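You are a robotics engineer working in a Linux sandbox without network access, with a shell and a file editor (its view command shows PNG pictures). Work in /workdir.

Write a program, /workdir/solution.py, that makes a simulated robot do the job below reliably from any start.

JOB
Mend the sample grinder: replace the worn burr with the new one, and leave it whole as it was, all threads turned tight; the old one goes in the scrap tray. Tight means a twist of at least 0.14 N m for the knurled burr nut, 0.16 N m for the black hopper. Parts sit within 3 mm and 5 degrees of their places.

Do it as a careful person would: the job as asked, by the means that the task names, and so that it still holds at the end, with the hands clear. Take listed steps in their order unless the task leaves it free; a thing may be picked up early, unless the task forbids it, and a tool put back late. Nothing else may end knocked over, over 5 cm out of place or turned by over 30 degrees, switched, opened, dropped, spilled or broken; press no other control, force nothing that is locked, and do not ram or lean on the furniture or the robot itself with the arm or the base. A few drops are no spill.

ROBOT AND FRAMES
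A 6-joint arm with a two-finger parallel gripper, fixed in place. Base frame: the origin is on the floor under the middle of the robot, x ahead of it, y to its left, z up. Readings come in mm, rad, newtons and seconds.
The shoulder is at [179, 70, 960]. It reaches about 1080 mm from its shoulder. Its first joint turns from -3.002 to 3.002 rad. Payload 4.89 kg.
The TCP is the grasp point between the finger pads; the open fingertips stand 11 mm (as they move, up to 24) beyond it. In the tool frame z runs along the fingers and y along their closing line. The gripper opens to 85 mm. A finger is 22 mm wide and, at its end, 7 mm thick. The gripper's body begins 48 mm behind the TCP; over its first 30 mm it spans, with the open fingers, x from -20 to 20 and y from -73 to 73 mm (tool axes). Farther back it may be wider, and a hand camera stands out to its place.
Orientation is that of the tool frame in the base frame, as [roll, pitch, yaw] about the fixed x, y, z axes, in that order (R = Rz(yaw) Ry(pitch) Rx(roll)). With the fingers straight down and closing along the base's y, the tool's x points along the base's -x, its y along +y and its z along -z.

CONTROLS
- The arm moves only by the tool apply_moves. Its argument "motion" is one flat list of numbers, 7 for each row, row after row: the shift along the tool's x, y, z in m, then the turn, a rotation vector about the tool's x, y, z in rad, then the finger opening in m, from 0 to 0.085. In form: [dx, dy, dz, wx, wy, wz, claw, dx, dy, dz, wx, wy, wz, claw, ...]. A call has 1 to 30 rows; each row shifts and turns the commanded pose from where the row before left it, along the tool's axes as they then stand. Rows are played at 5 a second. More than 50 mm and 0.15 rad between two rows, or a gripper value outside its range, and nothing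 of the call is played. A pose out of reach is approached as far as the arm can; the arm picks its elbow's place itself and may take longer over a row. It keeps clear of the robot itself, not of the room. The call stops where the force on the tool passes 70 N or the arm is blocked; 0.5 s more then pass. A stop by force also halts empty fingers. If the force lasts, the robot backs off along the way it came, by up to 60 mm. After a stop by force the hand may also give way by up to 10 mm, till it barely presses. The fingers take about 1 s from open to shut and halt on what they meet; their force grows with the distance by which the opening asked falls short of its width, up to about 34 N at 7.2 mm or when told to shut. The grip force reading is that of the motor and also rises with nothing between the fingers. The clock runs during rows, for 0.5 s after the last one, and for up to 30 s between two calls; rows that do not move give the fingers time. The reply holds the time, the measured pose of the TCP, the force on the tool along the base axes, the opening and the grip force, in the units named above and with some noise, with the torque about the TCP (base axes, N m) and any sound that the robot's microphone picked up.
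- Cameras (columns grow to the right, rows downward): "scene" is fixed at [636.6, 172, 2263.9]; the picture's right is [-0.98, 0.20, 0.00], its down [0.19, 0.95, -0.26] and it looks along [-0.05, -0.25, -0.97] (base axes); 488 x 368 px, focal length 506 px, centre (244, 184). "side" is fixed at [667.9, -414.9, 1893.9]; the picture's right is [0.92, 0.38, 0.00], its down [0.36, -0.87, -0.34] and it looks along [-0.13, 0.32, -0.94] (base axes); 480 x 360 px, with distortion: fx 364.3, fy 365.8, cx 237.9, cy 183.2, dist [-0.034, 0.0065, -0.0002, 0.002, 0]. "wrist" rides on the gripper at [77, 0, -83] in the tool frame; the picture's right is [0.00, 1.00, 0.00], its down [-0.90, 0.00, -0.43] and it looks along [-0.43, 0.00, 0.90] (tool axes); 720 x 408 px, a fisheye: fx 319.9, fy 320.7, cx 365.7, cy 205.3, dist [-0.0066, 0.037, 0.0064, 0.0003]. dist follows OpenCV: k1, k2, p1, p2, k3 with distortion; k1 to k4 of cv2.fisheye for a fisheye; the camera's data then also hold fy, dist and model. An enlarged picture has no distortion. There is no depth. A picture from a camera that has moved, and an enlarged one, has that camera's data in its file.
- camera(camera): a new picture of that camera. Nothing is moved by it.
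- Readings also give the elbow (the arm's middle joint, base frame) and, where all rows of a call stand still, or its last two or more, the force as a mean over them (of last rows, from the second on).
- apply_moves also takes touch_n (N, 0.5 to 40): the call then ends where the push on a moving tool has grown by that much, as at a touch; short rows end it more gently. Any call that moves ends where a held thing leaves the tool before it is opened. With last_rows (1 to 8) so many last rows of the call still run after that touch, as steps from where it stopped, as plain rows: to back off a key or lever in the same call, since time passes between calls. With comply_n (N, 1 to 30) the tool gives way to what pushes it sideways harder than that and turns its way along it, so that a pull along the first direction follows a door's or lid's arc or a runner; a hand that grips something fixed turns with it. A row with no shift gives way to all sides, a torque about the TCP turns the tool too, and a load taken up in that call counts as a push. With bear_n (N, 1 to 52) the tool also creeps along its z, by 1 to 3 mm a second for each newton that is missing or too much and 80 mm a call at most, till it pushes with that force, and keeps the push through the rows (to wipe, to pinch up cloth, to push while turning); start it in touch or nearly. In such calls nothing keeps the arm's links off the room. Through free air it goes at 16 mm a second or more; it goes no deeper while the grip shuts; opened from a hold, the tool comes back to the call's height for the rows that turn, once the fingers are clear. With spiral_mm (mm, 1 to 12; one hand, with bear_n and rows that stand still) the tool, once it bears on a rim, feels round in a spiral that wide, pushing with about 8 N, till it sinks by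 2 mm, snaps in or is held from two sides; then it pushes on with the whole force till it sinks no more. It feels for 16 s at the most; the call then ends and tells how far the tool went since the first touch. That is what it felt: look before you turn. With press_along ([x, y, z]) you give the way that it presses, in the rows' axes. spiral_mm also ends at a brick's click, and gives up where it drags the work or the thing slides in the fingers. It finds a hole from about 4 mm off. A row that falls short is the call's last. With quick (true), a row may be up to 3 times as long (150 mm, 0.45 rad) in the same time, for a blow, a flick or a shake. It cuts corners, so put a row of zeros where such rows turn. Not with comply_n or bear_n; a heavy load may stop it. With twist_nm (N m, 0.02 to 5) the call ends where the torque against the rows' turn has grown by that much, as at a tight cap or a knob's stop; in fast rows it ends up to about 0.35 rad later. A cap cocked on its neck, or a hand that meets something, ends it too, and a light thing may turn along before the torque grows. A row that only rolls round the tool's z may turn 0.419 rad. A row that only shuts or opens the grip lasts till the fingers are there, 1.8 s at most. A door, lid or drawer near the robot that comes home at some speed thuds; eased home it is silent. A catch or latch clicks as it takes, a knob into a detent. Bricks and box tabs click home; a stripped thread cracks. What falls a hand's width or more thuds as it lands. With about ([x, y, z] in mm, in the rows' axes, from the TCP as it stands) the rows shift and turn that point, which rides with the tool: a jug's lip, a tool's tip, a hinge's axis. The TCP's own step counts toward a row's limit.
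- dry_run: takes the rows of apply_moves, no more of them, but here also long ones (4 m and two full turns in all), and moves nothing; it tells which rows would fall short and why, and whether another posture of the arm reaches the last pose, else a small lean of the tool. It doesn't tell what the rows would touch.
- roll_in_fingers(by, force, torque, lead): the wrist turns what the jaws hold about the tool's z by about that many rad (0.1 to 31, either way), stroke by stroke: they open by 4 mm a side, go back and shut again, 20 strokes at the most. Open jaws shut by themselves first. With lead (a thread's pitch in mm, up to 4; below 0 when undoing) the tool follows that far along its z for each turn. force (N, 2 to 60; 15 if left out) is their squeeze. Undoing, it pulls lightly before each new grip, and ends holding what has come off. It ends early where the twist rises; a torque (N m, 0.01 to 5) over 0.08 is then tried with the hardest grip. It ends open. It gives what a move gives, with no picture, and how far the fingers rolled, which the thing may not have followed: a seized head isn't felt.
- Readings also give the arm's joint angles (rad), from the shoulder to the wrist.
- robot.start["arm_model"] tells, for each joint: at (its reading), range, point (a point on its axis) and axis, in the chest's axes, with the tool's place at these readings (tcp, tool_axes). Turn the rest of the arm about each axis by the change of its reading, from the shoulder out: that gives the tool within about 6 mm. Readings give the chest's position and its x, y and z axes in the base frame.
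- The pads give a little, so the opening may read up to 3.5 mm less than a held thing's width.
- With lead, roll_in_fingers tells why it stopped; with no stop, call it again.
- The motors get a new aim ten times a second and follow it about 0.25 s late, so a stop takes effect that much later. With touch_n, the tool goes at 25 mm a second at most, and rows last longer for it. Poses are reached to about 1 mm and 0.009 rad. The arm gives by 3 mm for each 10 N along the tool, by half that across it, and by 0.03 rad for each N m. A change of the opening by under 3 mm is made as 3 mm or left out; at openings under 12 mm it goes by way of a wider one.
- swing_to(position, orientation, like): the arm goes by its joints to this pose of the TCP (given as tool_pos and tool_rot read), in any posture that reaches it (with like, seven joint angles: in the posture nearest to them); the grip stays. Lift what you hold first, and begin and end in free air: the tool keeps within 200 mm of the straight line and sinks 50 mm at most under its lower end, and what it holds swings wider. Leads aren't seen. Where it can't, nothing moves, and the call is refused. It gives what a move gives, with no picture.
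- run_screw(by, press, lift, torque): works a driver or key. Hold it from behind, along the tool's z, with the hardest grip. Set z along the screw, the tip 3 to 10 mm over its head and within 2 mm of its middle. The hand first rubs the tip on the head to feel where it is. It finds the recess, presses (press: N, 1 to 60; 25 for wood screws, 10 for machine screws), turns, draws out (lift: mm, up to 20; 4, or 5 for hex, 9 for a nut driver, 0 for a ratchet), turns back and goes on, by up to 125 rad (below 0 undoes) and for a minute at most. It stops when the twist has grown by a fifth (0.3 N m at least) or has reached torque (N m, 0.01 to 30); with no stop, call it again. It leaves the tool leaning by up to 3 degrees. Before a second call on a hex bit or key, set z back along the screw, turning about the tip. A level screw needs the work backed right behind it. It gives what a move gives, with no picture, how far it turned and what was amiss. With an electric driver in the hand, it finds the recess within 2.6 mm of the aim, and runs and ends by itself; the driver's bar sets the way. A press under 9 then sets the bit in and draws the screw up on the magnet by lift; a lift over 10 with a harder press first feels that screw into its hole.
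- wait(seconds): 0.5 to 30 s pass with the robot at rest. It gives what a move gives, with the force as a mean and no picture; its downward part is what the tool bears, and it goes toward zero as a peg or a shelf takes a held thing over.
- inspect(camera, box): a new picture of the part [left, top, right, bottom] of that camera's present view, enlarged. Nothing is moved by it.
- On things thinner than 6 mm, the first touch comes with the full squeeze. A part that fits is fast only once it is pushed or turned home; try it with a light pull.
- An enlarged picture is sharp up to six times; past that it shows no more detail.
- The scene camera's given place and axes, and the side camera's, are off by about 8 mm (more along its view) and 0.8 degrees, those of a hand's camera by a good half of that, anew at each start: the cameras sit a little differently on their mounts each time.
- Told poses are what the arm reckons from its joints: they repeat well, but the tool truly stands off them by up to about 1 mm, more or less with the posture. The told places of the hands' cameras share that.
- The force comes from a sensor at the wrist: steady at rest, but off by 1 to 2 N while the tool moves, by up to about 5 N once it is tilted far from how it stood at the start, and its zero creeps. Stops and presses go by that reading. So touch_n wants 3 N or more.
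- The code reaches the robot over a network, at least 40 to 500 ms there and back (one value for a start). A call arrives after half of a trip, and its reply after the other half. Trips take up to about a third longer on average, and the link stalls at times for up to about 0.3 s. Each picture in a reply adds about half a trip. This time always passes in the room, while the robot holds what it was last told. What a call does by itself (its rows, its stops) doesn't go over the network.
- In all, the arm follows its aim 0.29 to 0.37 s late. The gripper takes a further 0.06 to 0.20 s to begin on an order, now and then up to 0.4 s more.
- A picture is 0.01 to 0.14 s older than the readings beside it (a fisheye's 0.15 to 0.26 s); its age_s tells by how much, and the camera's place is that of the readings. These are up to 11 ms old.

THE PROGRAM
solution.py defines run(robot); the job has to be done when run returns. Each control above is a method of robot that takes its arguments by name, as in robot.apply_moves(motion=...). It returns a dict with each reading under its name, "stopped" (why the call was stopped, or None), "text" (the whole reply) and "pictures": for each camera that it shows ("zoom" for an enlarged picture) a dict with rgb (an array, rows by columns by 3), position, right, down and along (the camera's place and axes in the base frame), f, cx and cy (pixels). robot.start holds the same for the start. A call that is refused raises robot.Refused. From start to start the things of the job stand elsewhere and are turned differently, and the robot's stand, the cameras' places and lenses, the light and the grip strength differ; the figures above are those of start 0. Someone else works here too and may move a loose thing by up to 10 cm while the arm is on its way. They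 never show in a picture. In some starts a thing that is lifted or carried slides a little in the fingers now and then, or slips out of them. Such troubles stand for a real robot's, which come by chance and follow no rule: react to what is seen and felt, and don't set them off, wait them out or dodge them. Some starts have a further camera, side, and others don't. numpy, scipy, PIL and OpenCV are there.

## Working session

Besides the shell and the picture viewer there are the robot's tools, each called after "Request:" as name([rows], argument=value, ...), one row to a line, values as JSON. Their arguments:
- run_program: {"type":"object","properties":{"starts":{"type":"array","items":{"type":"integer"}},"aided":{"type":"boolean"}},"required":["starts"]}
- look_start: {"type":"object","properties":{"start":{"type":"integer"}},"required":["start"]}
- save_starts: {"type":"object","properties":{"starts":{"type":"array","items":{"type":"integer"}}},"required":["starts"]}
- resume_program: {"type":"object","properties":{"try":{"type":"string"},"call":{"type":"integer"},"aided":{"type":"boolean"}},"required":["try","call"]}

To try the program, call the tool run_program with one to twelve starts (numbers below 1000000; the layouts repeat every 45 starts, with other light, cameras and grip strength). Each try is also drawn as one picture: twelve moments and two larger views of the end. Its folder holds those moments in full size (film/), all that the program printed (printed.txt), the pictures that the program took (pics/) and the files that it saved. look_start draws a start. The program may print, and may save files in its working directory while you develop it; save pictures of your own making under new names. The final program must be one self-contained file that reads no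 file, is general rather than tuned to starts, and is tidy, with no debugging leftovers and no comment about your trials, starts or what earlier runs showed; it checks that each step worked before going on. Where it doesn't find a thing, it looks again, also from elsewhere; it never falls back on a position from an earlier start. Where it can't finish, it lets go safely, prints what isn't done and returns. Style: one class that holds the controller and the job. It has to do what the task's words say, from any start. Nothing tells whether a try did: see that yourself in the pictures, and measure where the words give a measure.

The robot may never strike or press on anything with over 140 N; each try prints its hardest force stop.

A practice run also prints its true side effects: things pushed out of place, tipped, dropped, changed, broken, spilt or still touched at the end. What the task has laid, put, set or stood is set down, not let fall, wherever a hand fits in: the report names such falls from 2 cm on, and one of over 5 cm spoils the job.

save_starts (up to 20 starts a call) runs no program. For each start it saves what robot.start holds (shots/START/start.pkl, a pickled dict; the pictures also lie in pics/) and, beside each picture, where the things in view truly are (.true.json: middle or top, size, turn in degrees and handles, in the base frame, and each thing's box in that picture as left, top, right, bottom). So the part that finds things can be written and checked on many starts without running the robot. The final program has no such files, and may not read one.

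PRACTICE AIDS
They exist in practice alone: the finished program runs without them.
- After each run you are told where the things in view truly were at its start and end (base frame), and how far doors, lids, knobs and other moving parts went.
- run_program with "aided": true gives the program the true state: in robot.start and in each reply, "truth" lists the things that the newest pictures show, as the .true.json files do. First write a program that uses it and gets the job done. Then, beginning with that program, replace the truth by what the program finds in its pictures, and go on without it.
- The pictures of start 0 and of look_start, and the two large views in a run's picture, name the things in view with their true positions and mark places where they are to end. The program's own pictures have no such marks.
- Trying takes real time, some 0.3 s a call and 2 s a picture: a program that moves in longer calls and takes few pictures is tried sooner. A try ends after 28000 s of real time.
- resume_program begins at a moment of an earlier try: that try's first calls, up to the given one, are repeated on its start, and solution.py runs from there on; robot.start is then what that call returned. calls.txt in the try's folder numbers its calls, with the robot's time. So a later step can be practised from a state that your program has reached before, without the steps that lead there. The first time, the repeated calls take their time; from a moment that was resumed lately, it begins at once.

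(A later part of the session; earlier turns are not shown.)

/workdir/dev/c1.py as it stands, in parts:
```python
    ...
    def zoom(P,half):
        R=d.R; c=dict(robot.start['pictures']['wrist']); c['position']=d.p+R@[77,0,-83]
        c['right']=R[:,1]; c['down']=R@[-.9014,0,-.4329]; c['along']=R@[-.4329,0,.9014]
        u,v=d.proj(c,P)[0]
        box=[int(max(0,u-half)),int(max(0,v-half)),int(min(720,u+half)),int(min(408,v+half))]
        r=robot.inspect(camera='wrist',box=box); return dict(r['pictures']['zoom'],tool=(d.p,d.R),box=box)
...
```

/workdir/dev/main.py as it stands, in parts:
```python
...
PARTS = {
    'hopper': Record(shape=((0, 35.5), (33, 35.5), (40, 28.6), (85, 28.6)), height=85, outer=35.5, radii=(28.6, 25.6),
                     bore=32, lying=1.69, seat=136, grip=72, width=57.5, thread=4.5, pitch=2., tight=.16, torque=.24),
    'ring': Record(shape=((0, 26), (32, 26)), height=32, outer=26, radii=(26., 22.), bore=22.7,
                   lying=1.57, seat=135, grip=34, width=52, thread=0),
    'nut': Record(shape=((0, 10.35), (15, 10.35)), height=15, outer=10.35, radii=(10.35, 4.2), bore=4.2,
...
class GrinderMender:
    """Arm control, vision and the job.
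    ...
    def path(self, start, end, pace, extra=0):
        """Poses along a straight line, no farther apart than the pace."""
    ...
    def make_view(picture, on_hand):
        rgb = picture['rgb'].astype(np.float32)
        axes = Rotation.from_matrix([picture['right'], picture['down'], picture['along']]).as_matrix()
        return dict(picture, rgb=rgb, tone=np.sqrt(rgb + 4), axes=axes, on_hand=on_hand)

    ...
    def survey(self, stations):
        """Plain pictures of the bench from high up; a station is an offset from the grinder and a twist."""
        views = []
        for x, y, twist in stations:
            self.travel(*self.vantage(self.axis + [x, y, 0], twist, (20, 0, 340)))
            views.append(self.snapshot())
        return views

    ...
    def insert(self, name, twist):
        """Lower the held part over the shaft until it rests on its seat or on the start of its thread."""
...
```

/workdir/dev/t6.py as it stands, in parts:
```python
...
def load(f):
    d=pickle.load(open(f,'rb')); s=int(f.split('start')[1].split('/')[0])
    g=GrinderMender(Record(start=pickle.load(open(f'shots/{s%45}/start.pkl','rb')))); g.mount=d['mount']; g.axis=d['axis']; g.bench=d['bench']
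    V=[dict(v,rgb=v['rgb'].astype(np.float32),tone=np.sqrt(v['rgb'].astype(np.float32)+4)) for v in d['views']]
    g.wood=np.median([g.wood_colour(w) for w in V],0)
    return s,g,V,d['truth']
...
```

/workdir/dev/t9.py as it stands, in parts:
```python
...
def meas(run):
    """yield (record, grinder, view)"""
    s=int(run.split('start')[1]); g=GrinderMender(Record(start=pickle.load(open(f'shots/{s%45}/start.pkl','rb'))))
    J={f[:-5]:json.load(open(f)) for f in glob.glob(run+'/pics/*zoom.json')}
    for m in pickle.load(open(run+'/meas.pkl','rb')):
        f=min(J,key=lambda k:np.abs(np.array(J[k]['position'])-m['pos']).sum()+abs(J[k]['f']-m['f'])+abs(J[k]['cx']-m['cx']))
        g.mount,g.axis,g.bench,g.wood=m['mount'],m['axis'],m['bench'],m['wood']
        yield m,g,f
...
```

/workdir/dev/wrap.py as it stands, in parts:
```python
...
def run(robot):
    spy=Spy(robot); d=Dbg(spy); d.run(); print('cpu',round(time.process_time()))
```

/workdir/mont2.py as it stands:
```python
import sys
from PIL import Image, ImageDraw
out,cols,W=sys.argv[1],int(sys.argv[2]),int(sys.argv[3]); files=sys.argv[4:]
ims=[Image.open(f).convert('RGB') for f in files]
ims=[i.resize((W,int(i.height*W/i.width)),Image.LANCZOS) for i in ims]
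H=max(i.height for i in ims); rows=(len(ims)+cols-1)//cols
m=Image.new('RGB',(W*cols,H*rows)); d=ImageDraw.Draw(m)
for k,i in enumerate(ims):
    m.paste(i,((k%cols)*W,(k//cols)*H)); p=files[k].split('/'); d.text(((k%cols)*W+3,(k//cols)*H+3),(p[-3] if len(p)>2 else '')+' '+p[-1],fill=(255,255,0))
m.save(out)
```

Request:
run_program(starts=[94,95,96,97,98,99,100,101,102,103,104,105], aided=true)

```text
start 94: the program ran to its end; ended at 878 s after 378 calls; force stops 0; side effects: none; picture: runs/024_start94/film.png
truly, at the start (base frame, mm): sample grinder middle [741.0, -339.0, 999.0], turned 162.0 degrees; new burr middle [575.0, -129.0, 922.0], turned -115.0 degrees; red cutting ring middle [734.0, -361.0, 1061.0], turned 162.0 degrees; knurled burr nut middle [734.0, -361.0, 1084.0], turned 162.0 degrees; black hopper middle [734.0, -361.0, 1088.0], turned 162.0 degrees; worn burr middle [734.0, -361.0, 1065.0], turned 162.0 degrees; scrap top [925.0, -235.0, 914.0], turned -179.0 degrees
truly, at the end (base frame, mm): sample grinder middle [739.0, -338.0, 999.0], turned 168.0 degrees; new burr middle [735.0, -360.0, 1065.0], turned -125.0 degrees; red cutting ring middle [735.0, -359.0, 1061.0], turned 151.0 degrees; knurled burr nut middle [734.0, -360.0, 1084.0], turned -157.0 degrees; black hopper middle [734.0, -360.0, 1089.0], turned -68.0 degrees; worn burr middle [925.0, -236.0, 926.0], turned 148.0 degrees; scrap top [925.0, -235.0, 914.0], turned -179.0 degrees; scrap tray middle [925.0, -235.0, 921.0], turned -179.0 degrees; top sink unit drawer middle [946.0, -322.0, 777.0], slid to 0.0 (shut 0.0, open 475.0); grinder leaflet middle [754.0, -570.0, 1043.0], turned 178.0 degrees; tea towel middle [1201.0, -370.0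, 911.0], its own corners [[996.0, -212.0, 911.0], [993.0, -513.0, 911.0], [1396.0, -522.0, 911.0], [1398.0, -221.0, 911.0]], 100% lying open
truly, parts that move: top sink unit drawer slides from 0 (shut) to 475 (open) mm: 0 at the start, 0 to 0 on the way, 0 at the end; second sink unit drawer slides from 0 (shut) to 475 (open) mm: 0 at the start, 0 to 0 on the way, 0 at the end
Setback: the hopper slipped out of the fingers.
Setback: the ring slipped out of the fingers.
Setback: the nut slipped out of the fingers.
The grinder is mended.

start 95: the simulator could not run this start; take another

start 96: the program ran to its end; ended at 1880 s after 633 calls; force stops 0; side effects: none; picture: runs/024_start96/film.png
truly, at the start (base frame, mm): sample grinder middle [630.0, -262.0, 999.0], turned -136.0 degrees; new burr middle [644.0, -75.0, 922.0], turned -118.0 degrees; red cutting ring middle [646.0, -278.0, 1061.0], turned -136.0 degrees; knurled burr nut middle [646.0, -278.0, 1084.0], turned -136.0 degrees; black hopper middle [646.0, -278.0, 1088.0], turned -136.0 degrees; worn burr middle [646.0, -278.0, 1065.0], turned -136.0 degrees; scrap top [866.0, -239.0, 914.0], turned 155.0 degrees
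truly, at the end (base frame, mm): sample grinder middle [631.0, -262.0, 999.0], turned -136.0 degrees; new burr middle [646.0, -278.0, 1065.0], turned -135.0 degrees; red cutting ring middle [646.0, -278.0, 1061.0], turned -141.0 degrees; knurled burr nut middle [646.0, -278.0, 1084.0], turned 11.0 degrees; black hopper middle [646.0, -278.0, 1089.0], turned 124.0 degrees; worn burr middle [873.0, -243.0, 926.0], turned -75.0 degrees; scrap top [876.0, -243.0, 914.0], turned 154.0 degrees; scrap tray middle [876.0, -243.0, 921.0], turned 154.0 degrees; grinder leaflet middle [700.0, -507.0, 1043.0], turned -173.0 degrees; tea towel middle [1151.0, -320.0, 911.0], its own corners [[946.0, -162.0, 911.0], [943.0, -463.0, 911.0], [1346.0, -472.0, 911.0], [1348.0, -171.0, 911.0]], 100% lying open; top sink unit drawer middle [896.0, -272.0, 777.0], slid to 0.0 (shut 0.0, open 475.0)
truly, parts that move: top sink unit drawer slides from 0 (shut) to 475 (open) mm: 0 at the start, 0 to 0 on the way, 0 at the end; second sink unit drawer slides from 0 (shut) to 475 (open) mm: 0 at the start, 0 to 0 on the way, 0 at the end
Setback: the hopper slipped out of the fingers.
Setback: the nut slipped out of the fingers.
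Setback: the new burr slipped out of the fingers.
Setback: the nut slipped out of the fingers.
Setback: the nut is upside down.
Setback: the hopper slipped out of the fingers.
Setback: the hopper could not be laid down.
The grinder is mended.

start 97: the program ran to its end; ended at 704 s after 312 calls; force stops 0; side effects: none; picture: runs/024_start97/film.png
truly, at the start (base frame, mm): sample grinder middle [650.0, -340.0, 999.0], turned 177.0 degrees; new burr middle [648.0, -166.0, 922.0], turned -175.0 degrees; red cutting ring middle [649.0, -363.0, 1061.0], turned 177.0 degrees; knurled burr nut middle [649.0, -363.0, 1084.0], turned 177.0 degrees; black hopper middle [649.0, -363.0, 1088.0], turned 177.0 degrees; scrap top [759.0, -165.0, 914.0], turned -150.0 degrees
truly, at the end (base frame, mm): sample grinder middle [650.0, -340.0, 999.0], turned 177.0 degrees; new burr middle [649.0, -363.0, 1065.0], turned 167.0 degrees; black hopper middle [649.0, -363.0, 1089.0], turned 3.0 degrees; worn burr middle [760.0, -167.0, 926.0], turned -167.0 degrees; scrap top [759.0, -165.0, 914.0], turned -150.0 degrees; scrap tray middle [759.0, -165.0, 921.0], turned -150.0 degrees; top sink unit drawer middle [846.0, -322.0, 777.0], slid to 0.0 (shut 0.0, open 475.0); grinder leaflet middle [642.0, -558.0, 1043.0], turned 177.0 degrees
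truly, parts that move: top sink unit drawer slides from 0 (shut) to 475 (open) mm: 0 at the start, 0 to 0 on the way, 0 at the end; second sink unit drawer slides from 0 (shut) to 475 (open) mm: 0 at the start, 0 to 0 on the way, 0 at the end
Setback: the ring slipped out of the fingers.
The grinder is mended.

start 98: the program ran to its end; ended at 867 s after 374 calls; force stops 0; side effects: none; picture: runs/024_start98/film.png
truly, at the start (base frame, mm): sample grinder middle [579.0, -315.0, 999.0], turned 149.0 degrees; new burr middle [447.0, -169.0, 922.0], turned -106.0 degrees; red cutting ring middle [567.0, -334.0, 1061.0], turned 149.0 degrees; knurled burr nut middle [567.0, -334.0, 1084.0], turned 149.0 degrees; black hopper middle [567.0, -334.0, 1088.0], turned 149.0 degrees; scrap top [813.0, -287.0, 914.0], turned 159.0 degrees
truly, at the end (base frame, mm): sample grinder middle [579.0, -315.0, 999.0], turned 149.0 degrees; new burr middle [568.0, -335.0, 1065.0], turned -114.0 degrees; red cutting ring middle [568.0, -334.0, 1061.0], turned 80.0 degrees; knurled burr nut middle [567.0, -334.0, 1084.0], turned -83.0 degrees; black hopper middle [567.0, -334.0, 1089.0], turned -54.0 degrees; worn burr middle [822.0, -287.0, 926.0], turned 110.0 degrees; scrap top [813.0, -287.0, 914.0], turned 159.0 degrees; scrap tray middle [813.0, -287.0, 921.0], turned 159.0 degrees; tea towel middle [1101.0, -420.0, 911.0], its own corners [[896.0, -262.0, 911.0], [893.0, -563.0, 911.0], [1296.0, -572.0, 911.0], [1298.0, -271.0, 911.0]], 100% lying open; grinder leaflet middle [670.0, -618.0, 1043.0], turned 179.0 degrees; top sink unit drawer middle [846.0, -372.0, 777.0], slid to 0.0 (shut 0.0, open 475.0)
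truly, parts that move: top sink unit drawer slides from 0 (shut) to 475 (open) mm: 0 at the start, 0 to 0 on the way, 0 at the end; second sink unit drawer slides from 0 (shut) to 475 (open) mm: 0 at the start, 0 to 0 on the way, 0 at the end
Setback: the worn burr slipped out of the fingers.
Setback: the new burr is no longer where it was.
Setback: the nut slipped out of the fingers.
Setback: the hopper slipped out of the fingers.
The grinder is mended.

start 99: the program ran to its end; ended at 617 s after 214 calls; force stops 0; side effects: none; picture: runs/024_start99/film.png
truly, at the start (base frame, mm): sample grinder middle [783.0, -317.0, 999.0], turned -174.0 degrees; new burr middle [454.0, -386.0, 922.0], turned 140.0 degrees; red cutting ring middle [785.0, -339.0, 1061.0], turned -174.0 degrees; knurled burr nut middle [785.0, -339.0, 1084.0], turned -174.0 degrees; black hopper middle [785.0, -339.0, 1088.0], turned -174.0 degrees; scrap top [602.0, -249.0, 914.0], turned 150.0 degrees
truly, at the end (base frame, mm): sample grinder middle [783.0, -317.0, 999.0], turned -174.0 degrees; new burr middle [454.0, -386.0, 922.0], turned 140.0 degrees; red cutting ring middle [785.0, -339.0, 1061.0], turned -174.0 degrees; knurled burr nut middle [785.0, -339.0, 1084.0], turned -174.0 degrees; black hopper middle [776.0, -431.0, 944.0], turned -97.0 degrees; worn burr middle [785.0, -339.0, 1065.0], turned -174.0 degrees; scrap top [602.0, -249.0, 914.0], turned 150.0 degrees; grinder leaflet middle [664.0, -606.0, 1043.0], turned -176.0 degrees; scrap tray middle [602.0, -249.0, 921.0], turned 150.0 degrees; top sink unit drawer middle [846.0, -372.0, 777.0], slid to 0.0 (shut 0.0, open 475.0); tea towel middle [1101.0, -420.0, 911.0], its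 own corners [[896.0, -262.0, 911.0], [893.0, -563.0, 911.0], [1296.0, -572.0, 911.0], [1298.0, -271.0, 911.0]], 100% lying open
truly, parts that move: top sink unit drawer slides from 0 (shut) to 475 (open) mm: 0 at the start, 0 to 0 on the way, 0 at the end; second sink unit drawer slides from 0 (shut) to 475 (open) mm: 0 at the start, 0 to 0 on the way, 0 at the end
Setback: the hopper slipped out of the fingers.
Setback: the fingers did not get hold of the hopper.
Setback: the fingers did not get hold of the hopper.
Setback: the fingers met something on their way to the hopper.
Setback: the fingers met something on their way to the hopper.
Setback: the fingers met something on their way to the hopper.
Giving up: a step failed again and again. Not done: take off the hopper, take off the ring, take off the nut, put the worn burr in the tray, fit the new burr, fit the nut, fit the ring, fit the hopper, check the tray.

start 100: the program ran to its end; ended at 753 s after 341 calls; force stops 0; side effects: none; picture: runs/024_start100/film.png
truly, at the start (base frame, mm): sample grinder middle [749.0, -298.0, 999.0], turned 177.0 degrees; new burr middle [627.0, -246.0, 922.0], turned 57.0 degrees; red cutting ring middle [748.0, -321.0, 1061.0], turned 177.0 degrees; knurled burr nut middle [748.0, -321.0, 1084.0], turned 177.0 degrees; black hopper middle [748.0, -321.0, 1088.0], turned 177.0 degrees; worn burr middle [748.0, -321.0, 1065.0], turned 177.0 degrees; scrap top [907.0, -341.0, 914.0], turned -172.0 degrees
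truly, at the end (base frame, mm): sample grinder middle [747.0, -298.0, 999.0], turned -178.0 degrees; new burr middle [748.0, -321.0, 1065.0], turned 58.0 degrees; red cutting ring middle [749.0, -321.0, 1061.0], turned -179.0 degrees; knurled burr nut middle [748.0, -321.0, 1084.0], turned 86.0 degrees; black hopper middle [748.0, -321.0, 1089.0], turned -1.0 degrees; worn burr middle [907.0, -340.0, 926.0], turned 65.0 degrees; scrap top [907.0, -341.0, 914.0], turned -172.0 degrees; scrap tray middle [907.0, -341.0, 921.0], turned -172.0 degrees; grinder leaflet middle [743.0, -584.0, 1043.0], turned 176.0 degrees; top sink unit drawer middle [946.0, -372.0, 777.0], slid to 0.0 (shut 0.0, open 475.0); tea towel middle [1201.0, -420.0, 911.0], its own corners [[996.0, -262.0, 911.0], [993.0, -563.0, 911.0], [1396.0, -572.0, 911.0], [1398.0, -271.0, 911.0]], 100% lying open
truly, parts that move: top sink unit drawer slides from 0 (shut) to 475 (open) mm: 0 at the start, 0 to 0 on the way, 0 at the end; second sink unit drawer slides from 0 (shut) to 475 (open) mm: 0 at the start, 0 to 0 on the way, 0 at the end
Setback: the hopper slipped out of the fingers.
Setback: the nut slipped out of the fingers.
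The grinder is mended.

start 101: the program ran to its end; ended at 964 s after 385 calls; force stops 0; side effects: none; picture: runs/024_start101/film.png
truly, at the start (base frame, mm): sample grinder middle [775.0, -230.0, 999.0], turned 162.0 degrees; new burr middle [657.0, -140.0, 922.0], turned 82.0 degrees; red cutting ring middle [768.0, -251.0, 1061.0], turned 162.0 degrees; knurled burr nut middle [768.0, -251.0, 1084.0], turned 162.0 degrees; black hopper middle [768.0, -251.0, 1088.0], turned 162.0 degrees; worn burr middle [768.0, -251.0, 1065.0], turned 162.0 degrees; scrap top [951.0, -163.0, 914.0], turned 178.0 degrees
truly, at the end (base frame, mm): sample grinder middle [775.0, -230.0, 999.0], turned 162.0 degrees; new burr middle [768.0, -252.0, 1065.0], turned 78.0 degrees; red cutting ring middle [681.0, -124.0, 926.0], turned -177.0 degrees; knurled burr nut middle [768.0, -252.0, 1084.0], turned -170.0 degrees; black hopper middle [612.0, -324.0, 952.0], turned -51.0 degrees; worn burr middle [951.0, -165.0, 926.0], turned 138.0 degrees; scrap top [951.0, -163.0, 914.0], turned 178.0 degrees; grinder leaflet middle [798.0, -482.0, 1043.0], turned 177.0 degrees; scrap tray middle [951.0, -163.0, 921.0], turned 178.0 degrees; top sink unit drawer middle [996.0, -272.0, 777.0], slid to 0.0 (shut 0.0, open 475.0)
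truly, parts that move: top sink unit drawer slides from 0 (shut) to 475 (open) mm: 0 at the start, 0 to 0 on the way, 0 at the end; second sink unit drawer slides from 0 (shut) to 475 (open) mm: 0 at the start, 0 to 0 on the way, 0 at the end
Setback: the grinder was not seen.
Setback: the grinder was not seen.
Setback: the nut is no longer where it was.
Setback: the ring slipped out of the fingers.
Setback: the fingers did not get hold of the ring.
Setback: the fingers did not get hold of the ring.
Setback: the fingers did not get hold of the ring.
Setback: the fingers did not get hold of the ring.
Setback: the fingers did not get hold of the ring.
Giving up: a step failed again and again. Not done: fit the ring, fit the hopper, check the tray.

start 102: the program ran to its end; ended at 852 s after 388 calls; force stops 0; side effects: none; picture: runs/024_start102/film.png
truly, at the start (base frame, mm): sample grinder middle [597.0, -367.0, 999.0], turned -179.0 degrees; new burr middle [504.0, -265.0, 922.0], turned -96.0 degrees; red cutting ring middle [598.0, -389.0, 1061.0], turned -179.0 degrees; knurled burr nut middle [598.0, -389.0, 1084.0], turned -179.0 degrees; black hopper middle [598.0, -389.0, 1088.0], turned -179.0 degrees; worn burr middle [598.0, -389.0, 1065.0], turned -179.0 degrees; scrap top [775.0, -256.0, 914.0], turned 173.0 degrees
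truly, at the end (base frame, mm): sample grinder middle [597.0, -367.0, 999.0], turned -179.0 degrees; new burr middle [598.0, -390.0, 1065.0], turned -98.0 degrees; black hopper middle [598.0, -389.0, 1089.0], turned 85.0 degrees; worn burr middle [778.0, -257.0, 926.0], turned 164.0 degrees; scrap top [777.0, -256.0, 914.0], turned 173.0 degrees; scrap tray middle [777.0, -256.0, 921.0], turned 173.0 degrees; grinder leaflet middle [690.0, -565.0, 1043.0], turned 180.0 degrees; top sink unit drawer middle [896.0, -322.0, 777.0], slid to 0.0 (shut 0.0, open 475.0); tea towel middle [1151.0, -370.0, 911.0], its own corners [[946.0, -212.0, 911.0], [943.0, -513.0, 911.0], [1346.0, -522.0, 911.0], [1348.0, -221.0, 911.0]], 100% lying open
truly, parts that move: top sink unit drawer slides from 0 (shut) to 475 (open) mm: 0 at the start, 0 to 0 on the way, 0 at the end; second sink unit drawer slides from 0 (shut) to 475 (open) mm: 0 at the start, 0 to 0 on the way, 0 at the end
Setback: the hopper slipped out of the fingers.
Setback: the nut slipped out of the fingers.
Setback: the hopper slipped out of the fingers.
The grinder is mended.

start 103: the program ran to its end; ended at 987 s after 366 calls; force stops 0; side effects: none; picture: runs/024_start103/film.png
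truly, at the start (base frame, mm): sample grinder middle [646.0, -284.0, 999.0], turned -166.0 degrees; new burr middle [531.0, -222.0, 922.0], turned 106.0 degrees; red cutting ring middle [651.0, -306.0, 1061.0], turned -166.0 degrees; knurled burr nut middle [651.0, -306.0, 1084.0], turned -166.0 degrees; black hopper middle [651.0, -306.0, 1088.0], turned -166.0 degrees; scrap top [824.0, -273.0, 914.0], turned -174.0 degrees
truly, at the end (base frame, mm): sample grinder middle [644.0, -285.0, 999.0], turned -160.0 degrees; new burr middle [652.0, -307.0, 1065.0], turned 105.0 degrees; red cutting ring middle [651.0, -307.0, 1061.0], turned 176.0 degrees; knurled burr nut middle [651.0, -306.0, 1084.0], turned -62.0 degrees; black hopper middle [651.0, -306.0, 1089.0], turned 12.0 degrees; worn burr middle [824.0, -274.0, 926.0], turned 124.0 degrees; scrap top [824.0, -273.0, 914.0], turned -174.0 degrees; scrap tray middle [824.0, -273.0, 921.0], turned -174.0 degrees; grinder leaflet middle [699.0, -564.0, 1043.0], turned 178.0 degrees; top sink unit drawer middle [896.0, -322.0, 777.0], slid to 0.0 (shut 0.0, open 475.0); tea towel middle [1151.0, -370.0, 911.0], its own corners [[946.0, -212.0, 911.0], [943.0, -513.0, 911.0], [1346.0, -522.0, 911.0], [1348.0, -221.0, 911.0]], 100% lying open
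truly, parts that move: top sink unit drawer slides from 0 (shut) to 475 (open) mm: 0 at the start, 0 to 0 on the way, 0 at the end; second sink unit drawer slides from 0 (shut) to 475 (open) mm: 0 at the start, 0 to 0 on the way, 0 at the end
Setback: the hopper slipped out of the fingers.
Setback: the nut slipped out of the fingers.
Setback: the ring slipped out of the fingers.
The grinder is mended.

start 104: the simulator could not run this start; take another

start 105: the simulator could not run this start; take another
```

```bash
cd /workdir; grep -n -B12 -A3 "! look_at_grinder" runs/024_start101/log.txt | cut -c1-170 | head -50; echo ......; awk '/! fit InterruptedError\(.the ring slipped/{f=1} f' runs/024_start101/log.txt | grep -v "clear_hand\|lined\|! find\|! pick" | cut -c1-190 | head -40; grep DROP runs/024_start101/log.txt
```

```text
64- 116  273.6 > discard worn burr
65- 116  273.6 > find_tray
66- 118  279.6    . tray (1.146)
67- 118  279.6 < find_tray tray (950.8 -164.5 931.7) 1.15 true [951.0, -163.0, 914.0]
68- 118  279.6 > look_at_grinder (0.0)
69- 120  283.0    m neck r=0.80 q=0.65 c=(766.1 -255.8 1055.7) n=(0.0 0.0) vs axis(-2.3 -4.2 -0.7) (-0.14 -0.16)True
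70- 123  285.9    m neck r=0.81 q=0.61 c=(765.0 -254.5 1053.4) n=(0.0 0.0) vs axis(-3.4 -2.8 -3.0) (-0.13 -0.14)True
71- 124  285.9    m neck r=0.48 q=0.40 c=(689.6 -381.5 1059.3) n=(0.0 0.0) vs axis(-78.9 -129.8 2.9) (-0.15 -0.23)True
72- 125  285.9    m neck r=0.61 q=0.60 c=(765.7 -258.3 1054.8) n=(0.0 0.0) vs axis(-2.7 -6.6 -1.6) (-0.15 -0.18)True
73- 128  292.1    m neck r=0.78 q=0.62 c=(766.4 -255.4 1053.5) n=(0.0 0.0) vs axis(-2.0 -3.8 -2.9) (-0.14 -0.16)True
74- 129  292.1    m neck r=0.48 q=0.48 c=(702.1 -386.0 1055.7) n=(0.0 0.0) vs axis(-66.3 -134.3 -0.6) (-0.15 -0.20)True
75- 130  292.1    m neck r=0.62 q=0.70 c=(765.2 -256.2 1051.0) n=(0.0 0.0) vs axis(-3.2 -4.5 -5.4) (-0.14 -0.15)True
76: 130  292.1 ! look_at_grinder InterruptedError('the grinder was not seen')
77- 130  292.1 ! discard InterruptedError('the grinder was not seen')
78- 130  292.1 > clear_hand
79- 132  297.1 > discard worn burr
--
112- 171  382.8    ~ {'touch_n': 4.0} stopped in row 18: touch p (767.9 -251.9 1080.6) F (-0.9 -0.4 -0.2) op 32.5
113- 171  382.8 < insert foot-axis (0.3 0.3 143.3) F (-0.9 -0.4 -0.2) aimerr (0.2 0.2 0.0)
114- 175  388.6    m new burr r=0.52 q=0.73 c=(767.4 -252.2 1081.0) n=(0.0 0.0) err(-0.6 -0.2 4.0) truetilt 0 (-0.17 -0.26)True
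115- 175  388.6 > fit nut
116- 175  388.6 > look_at_grinder
117- 177  391.7    m neck r=0.79 q=0.60 c=(765.8 -255.6 1054.7) n=(0.0 0.0) vs axis(-2.2 -3.5 -1.7) (-0.14 -0.15)True
118- 180  395.2    m neck r=0.80 q=0.63 c=(765.2 -254.3 1053.4) n=(0.0 0.0) vs axis(-2.8 -2.3 -3.0) (-0.14 -0.14)True
119- 181  395.2    m neck r=0.48 q=0.35 c=(689.1 -381.9 1057.5) n=(0.0 0.0) vs axis(-78.8 -129.8 1.1) (-0.14 -0.23)True
120- 182  395.2    m neck r=0.38 q=0.52 c=(856.6 -187.1 1054.1) n=(0.0 0.0) vs axis(88.7 64.9 -2.3) (-0.09 -0.14)True
121- 185  403.9    m neck r=0.79 q=0.64 c=(765.4 -257.4 1052.4) n=(0.0 0.0) vs axis(-2.5 -5.3 -3.9) (-0.13 -0.13)True
122- 186  403.9    m neck r=0.41 q=0.52 c=(870.7 -196.5 1052.1) n=(0.0 0.0) vs axis(102.8 55.6 -4.3) (-0.12 -0.19)True
123- 187  403.9    m neck r=0.39 q=0.55 c=(894.6 -196.8 1051.5) n=(0.0 0.0) vs axis(126.6 55.2 -4.8) (-0.16 -0.20)True
124: 187  403.9 ! look_at_grinder InterruptedError('the grinder was not seen')
125- 187  403.9 ! fit InterruptedError('the grinder was not seen')
126- 187  403.9 > clear_hand
127- 189  411.1 > fit nut
......
 278  628.9 ! fit InterruptedError('the ring slipped out of the fingers')
 280  633.7 > fit ring
 280  633.7 > search_grinder ring
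 282  636.8    m ring r=0.51 q=0.70 c=(763.7 -250.2 1082.1) n=(7.7 -7.5) err(80.5 -124.1 140.4) truetilt 0 (-0.16 -0.20)False
 283  636.8    m ring r=0.75 q=0.59 c=(758.4 -251.0 1084.3) n=(-0.1 0.2) err(77.4 -127.0 142.3) truetilt 0 (-0.14 -0.15)False
 285  642.5    m ring r=0.35 q=0.66 c=(765.0 -256.1 1082.8) n=(4.7 9.9) err(82.7 -134.9 141.1) truetilt 0 (-0.17 -0.29)True
 286  642.5    m ring r=0.81 q=0.77 c=(763.5 -258.4 1074.6) n=(0.2 1.5) err(82.5 -134.8 132.6) truetilt 0 (-0.15 -0.19)False
 294  662.9    lie ring score 0.68 c=(765.7 -251.0 1057.7) n=(0.00 0.00 1.00) tilt 0 err (84.7 -127.0 131.7) truetilt 0 yaw -177.0
 294  662.9 > look_at_grinder (0.0)
 296  688.3    m nut r=0.88 q=0.97 c=(768.2 -252.2 1091.1) n=(0.0 0.0) err(0.2 -0.2 -0.4) truetilt 0 (0.05 0.73)True
 296  688.3 < look_at_grinder axis (768.1 -252.2 909.7)
 299  698.7 > lose ring (768.1 -252.2 909.7)
 299  698.7 ! fit InterruptedError('the fingers did not get hold of the ring')
 301  702.5 > fit ring
 301  702.5 > search_grinder ring
 303  705.1    m ring r=0.52 q=0.79 c=(763.4 -250.2 1081.7) n=(7.7 -7.4) err(80.3 -124.1 140.0) truetilt 0 (-0.16 -0.19)False
 304  705.1    m ring r=0.75 q=0.58 c=(758.2 -250.8 1083.8) n=(-1.2 0.5) err(77.5 -126.9 141.8) truetilt 0 (-0.14 -0.13)False
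 306  710.8    m ring r=0.33 q=0.64 c=(765.0 -256.2 1083.3) n=(5.7 9.6) err(82.4 -134.9 141.6) truetilt 0 (-0.17 -0.29)True
 307  710.8    m ring r=0.81 q=0.77 c=(763.4 -258.4 1074.8) n=(0.2 1.1) err(82.4 -134.8 132.8) truetilt 0 (-0.16 -0.18)False
 315  731.3    lie ring score 0.68 c=(765.6 -250.9 1057.7) n=(0.00 0.00 1.00) tilt 0 err (84.6 -126.9 131.7) truetilt 0 yaw -177.0
 315  731.3 > look_at_grinder (0.0)
 317  753.8    m nut r=0.87 q=0.93 c=(768.3 -252.1 1091.0) n=(0.0 0.0) err(0.3 -0.1 -0.5) truetilt 0 (0.05 0.74)True
 317  753.8 < look_at_grinder axis (768.2 -252.1 909.7)
 320  764.4 > lose ring (768.2 -252.1 909.7)
 320  764.4 ! fit InterruptedError('the fingers did not get hold of the ring')
 322  768.1 > fit ring
 322  768.1 > search_grinder ring
 324  770.7    m ring r=0.56 q=0.77 c=(763.9 -250.1 1081.8) n=(8.7 -6.2) err(80.4 -124.4 140.1) truetilt 0 (-0.15 -0.19)False
 325  770.7    m ring r=0.76 q=0.66 c=(758.6 -251.1 1084.2) n=(0.7 0.9) err(77.4 -127.3 142.2) truetilt 0 (-0.14 -0.15)False
 327  776.5    m ring r=0.54 q=0.74 c=(769.0 -247.9 1078.9) n=(-3.0 -7.1) err(88.8 -121.9 137.1) truetilt 0 (-0.15 -0.19)False
 328  776.5    m ring r=0.79 q=0.71 c=(768.1 -247.2 1077.2) n=(-5.4 -1.3) err(88.6 -122.8 135.3) truetilt 0 (-0.16 -0.20)False
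 336  796.9    lie ring score 0.67 c=(765.7 -252.1 1057.7) n=(0.00 0.00 1.00) tilt 0 err (84.7 -128.1 131.7) truetilt 0 yaw -177.0
 336  796.9 > look_at_grinder (0.0)
 338  819.0    m nut r=0.87 q=0.99 c=(768.2 -252.2 1091.5) n=(0.0 0.0) err(0.2 -0.2 -0.0) truetilt 0 (-0.02 0.73)True
 338  819.0 < look_at_grinder axis (768.2 -252.2 909.7)
 341  829.9 > lose ring (768.2 -252.2 909.7)
 341  829.9 ! fit InterruptedError('the fingers did not get hold of the ring')
 343  833.8 > fit ring
 343  833.8 > search_grinder ring
 345  836.3    m ring r=0.53 q=0.70 c=(763.8 -250.1 1082.1) n=(8.8 -6.3) err(80.4 -124.4 140.3) truetilt 0 (-0.16 -0.20)False
 278  628.9 DROP ring from (-1 0 231) to (-87 128 16) tilt 0
```

```bash
cd /workdir && grep -E "prepare|study" runs/024_start99/log.txt | cut -c1-200; awk '/DROP/{f=1} f' runs/024_start99/log.txt | grep -v "clear_hand\|lined\|! find\|! pick\|! remove\|> pick\|> find_l\|> remove" | cut -c1-190 | head -50
```

```text
   0    0.0 > prepare
   5    5.9 > study_grinder
  26   46.6 < study_grinder mount (3.3 -1.8 1.0) (0.64 -0.10 0.38) axis (784.6 -339.3 910.1)
  33   62.8 < prepare card ('(658.6 -513.3 910.1)', '(0.06 -1.00)', 2.01) true [664.0, -605.0, 1043.0] tray (602.1 -249.3 932.1) 1.16 true [602.0, -249.0, 914.0]
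  61  125.2 DROP hopper from (-131 -114 100) to (-6 -97 34) tilt 97
  61  125.2 > lose hopper (654.1 -453.0 1010.0)
  61  125.2 ! set_down InterruptedError('the hopper slipped out of the fingers')
  61  125.2 ! put_aside InterruptedError('the hopper slipped out of the fingers')
  73  157.0    lie hopper score 0.25 c=(672.6 -436.8 952.2) n=(-0.96 -0.26 -0.12) tilt 97 err (-106.4 -0.8 8.2) truetilt 97 yaw -105.0
  73  157.0 > changes hopper
  89  198.8    m hopper r=0.58 q=0.54 c=(806.9 -378.6 997.0) n=(0.0 0.0) err(27.9 57.4 10.5) truetilt 97 (-0.00 -0.04)True
  90  198.8    m hopper r=0.54 q=0.52 c=(798.6 -380.1 998.6) n=(0.0 0.0) err(19.6 55.9 12.1) truetilt 97 (0.03 -0.01)True
  91  198.8    m hopper r=0.49 q=0.49 c=(797.4 -379.7 995.7) n=(0.0 0.0) err(18.4 56.3 9.2) truetilt 97 (0.06 -0.09)True
  99  218.9    lie hopper score 0.39 c=(806.4 -344.6 956.6) n=(0.00 0.00 -1.00) tilt 180 err (27.4 91.4 12.6) truetilt 97 yaw -105.0
 102  230.4    m hopper r=0.50 q=0.50 c=(823.8 -314.9 999.9) n=(0.0 0.0) err(44.8 121.1 13.4) truetilt 97 (-0.06 -0.11)True
 103  230.4    m hopper r=0.51 q=0.55 c=(822.8 -314.6 998.5) n=(0.0 0.0) err(43.8 121.4 12.0) truetilt 97 (-0.05 -0.11)True
 104  230.4    m hopper r=0.47 q=0.54 c=(825.3 -313.8 997.2) n=(0.0 0.0) err(46.3 122.2 10.7) truetilt 97 (-0.05 -0.08)True
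 112  250.8    lie hopper score 0.56 c=(776.6 -433.6 944.1) n=(0.99 -0.09 -0.12) tilt 97 err (-2.4 2.4 0.1) truetilt 97 yaw -105.0
 112  250.8 > turn_over hopper
 118  285.9 ! turn_over InterruptedError('the fingers did not get hold of the hopper')
 123  294.4    m hopper r=0.52 q=0.48 c=(823.2 -316.5 999.2) n=(0.0 0.0) err(47.2 118.5 12.7) truetilt 96 (-0.07 -0.14)True
 124  294.4    m hopper r=0.51 q=0.55 c=(821.7 -316.5 998.5) n=(0.0 0.0) err(45.7 118.5 12.0) truetilt 96 (-0.01 -0.11)True
 125  294.4    m hopper r=0.48 q=0.51 c=(824.9 -312.8 997.2) n=(0.0 0.0) err(48.9 122.2 10.7) truetilt 96 (0.09 -0.08)True
 133  314.4    lie hopper score 0.57 c=(774.3 -433.6 944.2) n=(0.99 0.00 -0.12) tilt 97 err (-1.7 1.4 0.2) truetilt 96 yaw -99.0
 133  314.4 > turn_over hopper
 138  353.1    ~ {'touch_n': 5.0} stopped in row 30: touch p (785.9 -443.1 972.0) F (0.8 -1.7 0.1) op 85.3
 139  355.8 ! turn_over InterruptedError('the fingers did not get hold of the hopper')
 144  367.5    m hopper r=0.50 q=0.53 c=(825.5 -316.6 1000.4) n=(0.0 0.0) err(49.5 114.4 13.9) truetilt 96 (-0.09 -0.14)True
 145  367.5    m hopper r=0.51 q=0.53 c=(824.9 -314.8 995.6) n=(0.0 0.0) err(48.9 116.2 9.1) truetilt 96 (0.01 -0.05)True
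 153  389.4    lie hopper score 0.55 c=(774.3 -429.0 944.2) n=(0.99 0.00 -0.12) tilt 97 err (-1.7 2.0 0.2) truetilt 96 yaw -97.0
 161  413.6    lie hopper score 0.55 c=(774.3 -426.7 944.2) n=(0.99 0.00 -0.12) tilt 97 err (-1.7 4.3 0.2) truetilt 96 yaw -97.0
 161  413.6 > turn_over hopper
 166  461.4    ~ {'touch_n': 5.0} stopped in row 25: touch p (784.8 -443.6 987.3) F (0.8 -0.6 0.5) op 85.3
 166  461.4 ! turn_over InterruptedError('the fingers met something on their way to the hopper')
 171  471.9    m hopper r=0.52 q=0.54 c=(824.0 -318.3 998.5) n=(0.0 0.0) err(48.0 112.7 12.0) truetilt 96 (-0.08 -0.13)True
 172  471.9    m hopper r=0.53 q=0.55 c=(823.4 -318.5 999.4) n=(0.0 0.0) err(47.4 112.5 12.9) truetilt 96 (-0.08 -0.12)True
 173  471.9    m hopper r=0.51 q=0.54 c=(823.0 -316.9 992.2) n=(0.0 0.0) err(47.0 114.1 5.7) truetilt 96 (-0.04 -0.06)True
 181  494.9    lie hopper score 0.55 c=(774.3 -426.7 944.1) n=(0.99 0.09 -0.12) tilt 97 err (-1.7 4.3 0.1) truetilt 96 yaw -97.0
 181  494.9 > turn_over hopper
 185  525.9    ~ {'touch_n': 5.0} stopped in row 25: touch p (784.7 -443.7 988.7) F (0.9 -1.4 0.1) op 85.3
 185  525.9 ! turn_over InterruptedError('the fingers met something on their way to the hopper')
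 190  533.4    m hopper r=0.52 q=0.53 c=(824.9 -318.3 997.9) n=(0.0 0.0) err(48.9 112.7 11.4) truetilt 96 (-0.08 -0.14)True
 191  533.4    m hopper r=0.51 q=0.51 c=(824.1 -318.2 998.2) n=(0.0 0.0) err(48.1 112.8 11.7) truetilt 96 (-0.06 -0.18)True
 192  533.4    m hopper r=0.51 q=0.49 c=(822.6 -318.2 997.4) n=(0.0 0.0) err(46.6 112.8 10.9) truetilt 96 (-0.01 -0.15)True
 200  555.9    lie hopper score 0.55 c=(774.3 -426.7 944.1) n=(0.99 0.09 -0.12) tilt 97 err (-1.7 4.3 0.1) truetilt 96 yaw -97.0
 208  579.8    lie hopper score 0.55 c=(774.3 -426.7 944.1) n=(0.99 0.09 -0.12) tilt 97 err (-1.7 4.3 0.1) truetilt 96 yaw -97.0
 208  579.8 > turn_over hopper
 212  612.1    ~ {'touch_n': 5.0} stopped in row 24: touch p (785.2 -443.8 988.8) F (1.2 -1.3 0.6) op 85.3
 212  612.1 ! turn_over InterruptedError('the fingers met something on their way to the hopper')
```

```bash
cd /workdir && cat > dev/t21.py <<'E'
import pickle,glob,sys,re,numpy as np
rows=[]
for d in sorted(sum([glob.glob(a) for a in sys.argv[1:]],[])):
    try: m=pickle.load(open(d+'/meas.pkl','rb')); s=pickle.load(open(d+'/survey.pkl','rb'))
    except Exception as e: continue
    ax=s['axis']; out=[]
    for x in m:
        if x['name']=='neck':
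            e=x['c']-ax-[0,0,146.7]
            ray=x['c']-x['pos']; lev=e-ray*e[2]/ray[2]
            if np.hypot(*e[:2])<15: out.append(f"{x['r']:.2f}/{x['q']:.2f}/{np.hypot(*lev[:2]):.1f}"+('' if x['q']>=.7 else '!'))
    print(d[5:],' '.join(out[:14]))
E
python3 dev/t21.py 'runs/019_*' 'runs/020_*' 'runs/024_*'
```

```text
019_start10 0.88/1.00/0.1 0.89/1.00/0.3 0.89/0.77/0.3
019_start11 0.85/0.73/0.5 0.86/1.00/0.2 0.79/0.81/0.3
019_start14 0.87/1.00/0.3 0.85/0.84/0.3 0.81/0.83/0.5
019_start15 0.87/1.00/0.3 0.86/1.00/0.2 0.87/1.00/0.4
019_start17 0.88/0.99/0.2 0.86/1.00/0.1 0.79/1.00/0.4
019_start18 0.87/1.00/0.3 0.87/1.00/0.2 0.82/0.71/0.6
019_start19 0.87/1.00/0.2 0.86/1.00/0.2 0.79/0.82/0.3
019_start3 0.88/1.00/0.1 0.87/1.00/0.0 0.81/0.71/0.2
019_start6 0.85/1.00/0.2 0.86/0.81/0.4 0.88/0.78/0.7
019_start7 0.87/0.95/0.3 0.86/0.81/0.4 0.87/0.76/0.3
019_start8 0.88/1.00/0.2 0.76/0.76/0.5 0.79/0.98/0.3
019_start9 0.87/0.85/0.2 0.85/0.84/0.2 0.81/0.78/0.0
020_start45 0.86/0.98/0.1 0.86/0.98/0.0 0.78/0.99/0.3
020_start46 0.86/1.00/0.1 0.86/1.00/0.2 0.86/1.00/0.2
020_start47 0.84/1.00/0.2 0.87/0.98/0.2 0.80/0.90/0.2
020_start48 0.88/1.00/0.3 0.88/1.00/0.3 0.79/0.97/0.2
020_start49 0.88/0.78/0.2 0.86/0.83/0.6 0.88/0.81/0.3
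020_start50 0.87/0.97/0.2 0.88/1.00/0.2 0.80/0.91/0.3
020_start51 0.87/1.00/0.4 0.87/1.00/0.1 0.88/0.81/0.5
020_start52 0.88/1.00/0.2 0.89/1.00/0.2 0.85/1.00/0.2
020_start53 0.88/1.00/0.1 0.88/1.00/0.3 0.88/1.00/0.2
020_start54 0.85/0.82/0.2 0.84/1.00/0.3 0.81/0.94/0.3
020_start55 0.89/1.00/0.2 0.89/1.00/0.2 0.89/1.00/0.0
020_start56 0.88/1.00/0.2 0.88/1.00/0.1 0.78/0.94/0.2
024_start100 0.88/1.00/0.3 0.88/1.00/0.0 0.88/1.00/0.2
024_start101 0.80/0.65/4.5! 0.81/0.61/4.4! 0.61/0.60/6.8! 0.78/0.62/3.8! 0.62/0.70/4.9! 0.81/0.61/4.3! 0.81/0.64/4.4! 0.62/0.59/10.4! 0.83/0.86/0.4 0.83/1.00/0.3 0.79/0.60/4.3! 0.80/0.63/4.1! 0.79/0.64/6.2!
024_start102 0.87/1.00/0.2 0.85/0.95/0.1 0.85/0.99/0.1
024_start103 0.87/0.78/0.7 0.87/0.77/0.4 0.88/0.75/0.6
024_start104 0.86/1.00/0.3 0.86/0.99/0.1
024_start105 
024_start94 0.87/0.81/0.6 0.86/0.84/0.7 0.87/0.80/0.6
024_start95 0.88/1.00/0.2
024_start96 0.87/1.00/0.2 0.88/1.00/0.2 0.87/0.97/0.4
024_start97 0.85/0.78/0.1 0.87/0.99/0.2 0.87/0.80/0.3
024_start98 0.85/1.00/0.3 0.86/1.00/0.3 0.88/0.78/0.4
024_start99 
```

```bash
cd /workdir && python3 - <<'E'
import pickle,glob,json,numpy as np,subprocess
d='runs/024_start101'
m=[x for x in pickle.load(open(d+'/meas.pkl','rb')) if x['name']=='neck' and x['r']>.7]
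js=[(f,json.load(open(f))) for f in sorted(glob.glob(d+'/pics/*zoom.json'))]
fs=[]
for x in m:
    for f,j in js:
        if abs(j['f']-x['f'])<.6 and np.linalg.norm(np.array(j['position'])-x['pos'])<.3: fs.append(f[:-4]+'png'); print(f,round(x['r'],2),round(x['q'],2)); break
subprocess.run(['python3','mont2.py','m.png','4','380']+fs[:8])
E
```

```text
runs/024_start101/pics/152_zoom.json 0.8 0.65
runs/024_start101/pics/155_zoom.json 0.81 0.61
runs/024_start101/pics/160_zoom.json 0.78 0.62
runs/024_start101/pics/169_zoom.json 0.81 0.61
runs/024_start101/pics/172_zoom.json 0.81 0.64
runs/024_start101/pics/178_zoom.json 0.83 0.86
runs/024_start101/pics/193_zoom.json 0.83 1.0
runs/024_start101/pics/214_zoom.json 0.79 0.6
runs/024_start101/pics/218_zoom.json 0.8 0.63
runs/024_start101/pics/223_zoom.json 0.79 0.64
```

View /workdir/m.png

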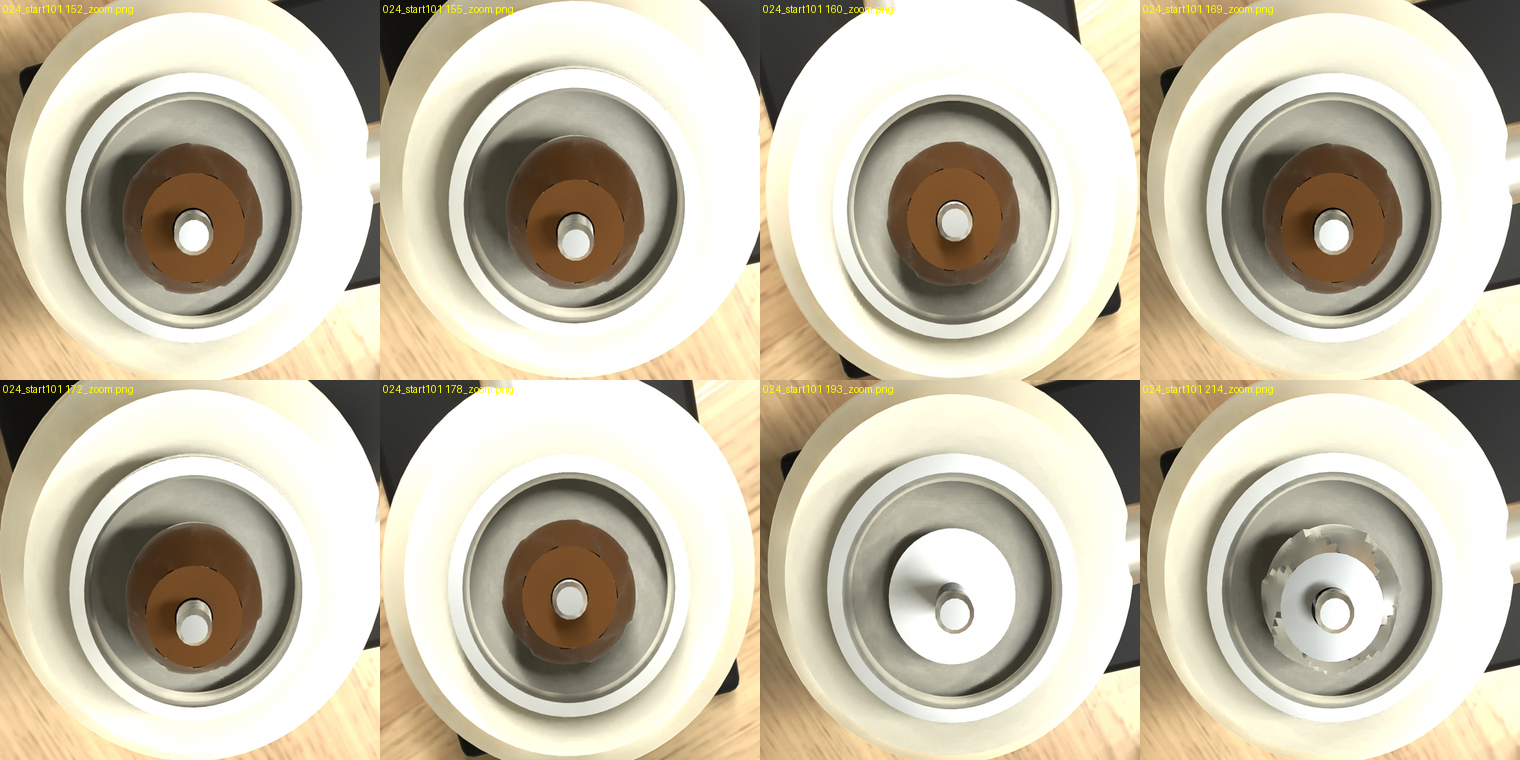

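```bash
cd /workdir && cat > dev/t22.py <<'E'
import pickle,glob,sys,re,numpy as np,collections
sys.path.insert(0,'dev'); import main
G=collections.defaultdict(list)
for d in sorted(sum([glob.glob(a) for a in sys.argv[1:]],[])):
    try: m=pickle.load(open(d+'/meas.pkl','rb'))
    except Exception as e: continue
    for x in m:
        t=x['truth']
        if not t or t['tilt']>20: continue
        P=main.PARTS[x['name']]; e=x['c']-P.height/2*x['normal']-t['centre']
        if np.hypot(*e[:2])>12 or abs(e[2])>25: continue
        kind='held' if x['held']==x['name'] else 'grinder' if t['centre'][2]>1040 else 'bench'
        if x['wood'] is None: kind='study'
        G[x['name'],kind].append((x['r'],x['q'],np.hypot(*e[:2]),e[2],d[5:].replace('_start','/'),x['n']))
for k,v in sorted(G.items()):
    r,q,xy,z=np.array([a[:4] for a in v]).T
    print(k,len(v),'r',np.percentile(r,[0,5,50]).round(2),'q',np.percentile(q,[0,5,50]).round(2),'xy',np.percentile(xy,[50,95,100]).round(1),'z',np.percentile(z,[0,5,95,100]).round(1))
    bad=[f'{a[4]}#{a[5]} {a[0]:.2f}/{a[1]:.2f}' for a in v if a[0]<.53 or a[1]<.76]
    if bad: print('     ',len(bad),*bad[:7],sep=' | ')
E
python3 dev/t22.py 'runs/019_*' 'runs/020_*' 'runs/021_*' 'runs/024_*'
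```

```text
('hopper', 'bench') 98 r [0.73 0.8  0.84] q [0.94 0.96 0.98] xy [0.7 1.5 2. ] z [-0.8 -0.1  2.3  3.3]
('hopper', 'grinder') 63 r [0.65 0.72 0.77] q [0.94 0.95 0.98] xy [0.9 2.1 2.8] z [-1.3 -1.3  0.9  2.1]
('hopper', 'held') 99 r [0.31 0.67 0.73] q [0.48 0.96 0.98] xy [0.7 1.8 5.8] z [-1.9 -1.1  1.5  7.4]
      | 2 | 019/7#55 0.44/0.83 | 021/57#414 0.31/0.48
('new burr', 'bench') 147 r [0.78 0.82 0.92] q [0.98 1.   1.  ] xy [1.4 2.5 3. ] z [-6.4 -5.7 -1.7 -0.2]
('new burr', 'grinder') 42 r [0.5  0.51 0.7 ] q [0.69 0.77 0.93] xy [1.  2.1 2.3] z [-3.6 -3.4  2.2  5.1]
      | 7 | 019/6#158 0.51/0.90 | 019/7#164 0.51/0.88 | 021/57#221 0.53/0.69 | 024/101#175 0.52/0.73 | 024/103#206 0.52/0.86 | 024/96#333 0.52/0.84 | 024/98#161 0.50/0.97
('new burr', 'held') 41 r [0.55 0.57 0.73] q [0.97 0.98 0.99] xy [1.  2.3 2.9] z [-1.5 -1.1  1.1  2.1]
('nut', 'bench') 110 r [0.83 0.86 0.89] q [0.95 0.97 0.99] xy [0.7 1.5 2.4] z [-2.1 -1.6  1.   2.5]
('nut', 'grinder') 319 r [0.65 0.79 0.91] q [0.53 0.85 0.97] xy [0.7 1.6 2.6] z [-2.5 -1.6  2.9  8.2]
      | 1 | 024/94#328 0.88/0.53
('nut', 'held') 85 r [0.66 0.68 0.82] q [0.92 0.96 0.99] xy [0.7 1.7 2. ] z [-1.7 -1.4  1.   1.9]
('nut', 'study') 382 r [0.26 0.86 0.92] q [0.47 0.9  0.95] xy [ 1.3  6.7 11.8] z [-21.3  -8.1   6.3  15.7]
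      | 1 | 019/19#8 0.26/0.47
('ring', 'bench') 103 r [0.93 0.93 0.97] q [0.95 0.99 1.  ] xy [0.6 1.4 2.2] z [-1.6 -1.2  1.1  1.8]
('ring', 'grinder') 48 r [0.61 0.76 0.96] q [0.62 0.8  0.98] xy [0.7 1.7 5.9] z [-8.6 -1.3  1.1  1.9]
      | 2 | 021/57#429 0.65/0.63 | 021/57#432 0.61/0.62
('ring', 'held') 95 r [0.64 0.85 0.89] q [0.82 0.97 0.98] xy [0.7 1.5 4.7] z [-1.9 -1.1  1.1  5. ]
('worn burr', 'bench') 87 r [0.77 0.79 0.88] q [0.88 0.91 0.97] xy [1.3 2.5 2.9] z [-5.9 -5.6 -1.3 -0.3]
('worn burr', 'grinder') 4 r [0.71 0.73 0.8 ] q [0.85 0.86 0.94] xy [0.9 1.1 1.2] z [-2.6 -2.5 -1.1 -1. ]
('worn burr', 'held') 43 r [0.77 0.77 0.81] q [0.97 0.98 0.99] xy [0.7 1.2 2. ] z [-2.3 -1.5  0.8  2.1]
```

```bash
cd /workdir && cat > dev/lib2.py <<'E'
import pickle,glob,json,sys,numpy as np
from PIL import Image
sys.path.insert(0,'dev'); import main
_js={}
def pic_of(d,x):
    if d not in _js: _js[d]=[(f,json.load(open(f))) for f in sorted(glob.glob(d+'/pics/*zoom.json'))]
    c=[(f,j) for f,j in _js[d] if abs(j['f']-x['f'])<.6 and abs(j['cx']-x['cx'])<.6 and np.linalg.norm(np.array(j['position'])-x['pos'])<.3]
    return min(c,key=lambda c:np.linalg.norm(np.array(c[1]['position'])-x['pos'])) if c else (None,None)
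def robot_for(d,x):
    f,j=pic_of(d,x)
    if not f: return None
    g=main.GrinderMender.__new__(main.GrinderMender); g.mount=x['mount']; g.axis=x['axis']; g.bench=x['bench']; g.wood=x['wood']; g.held=x['held']; g.file=f[:-4]+'png'
    v={k:(np.array(a,float) if isinstance(a,list) else a) for k,a in j.items()}; v['rgb']=np.array(Image.open(g.file).convert('RGB'))
    view=g.make_view(v,True); g.close_up=lambda *a:view; g.notes=[]; g.note=lambda *a:g.notes.append(a)
    return g
E
python3 - <<'E'
import sys,subprocess; sys.path.insert(0,'dev')
from lib2 import *
fs=[]
for r,n in (('019_start6',158),('019_start7',164),('021_start57',221),('024_start101',175),('024_start103',206),('024_start96',333),('024_start98',161),('024_start94',328)):
    d='runs/'+r; x=[x for x in pickle.load(open(d+'/meas.pkl','rb')) if x['n']==n][0]; fs.append(robot_for(d,x).file)
subprocess.run(['python3','mont2.py','m.png','4','330']+fs)
E
```

```text
(no output)
```

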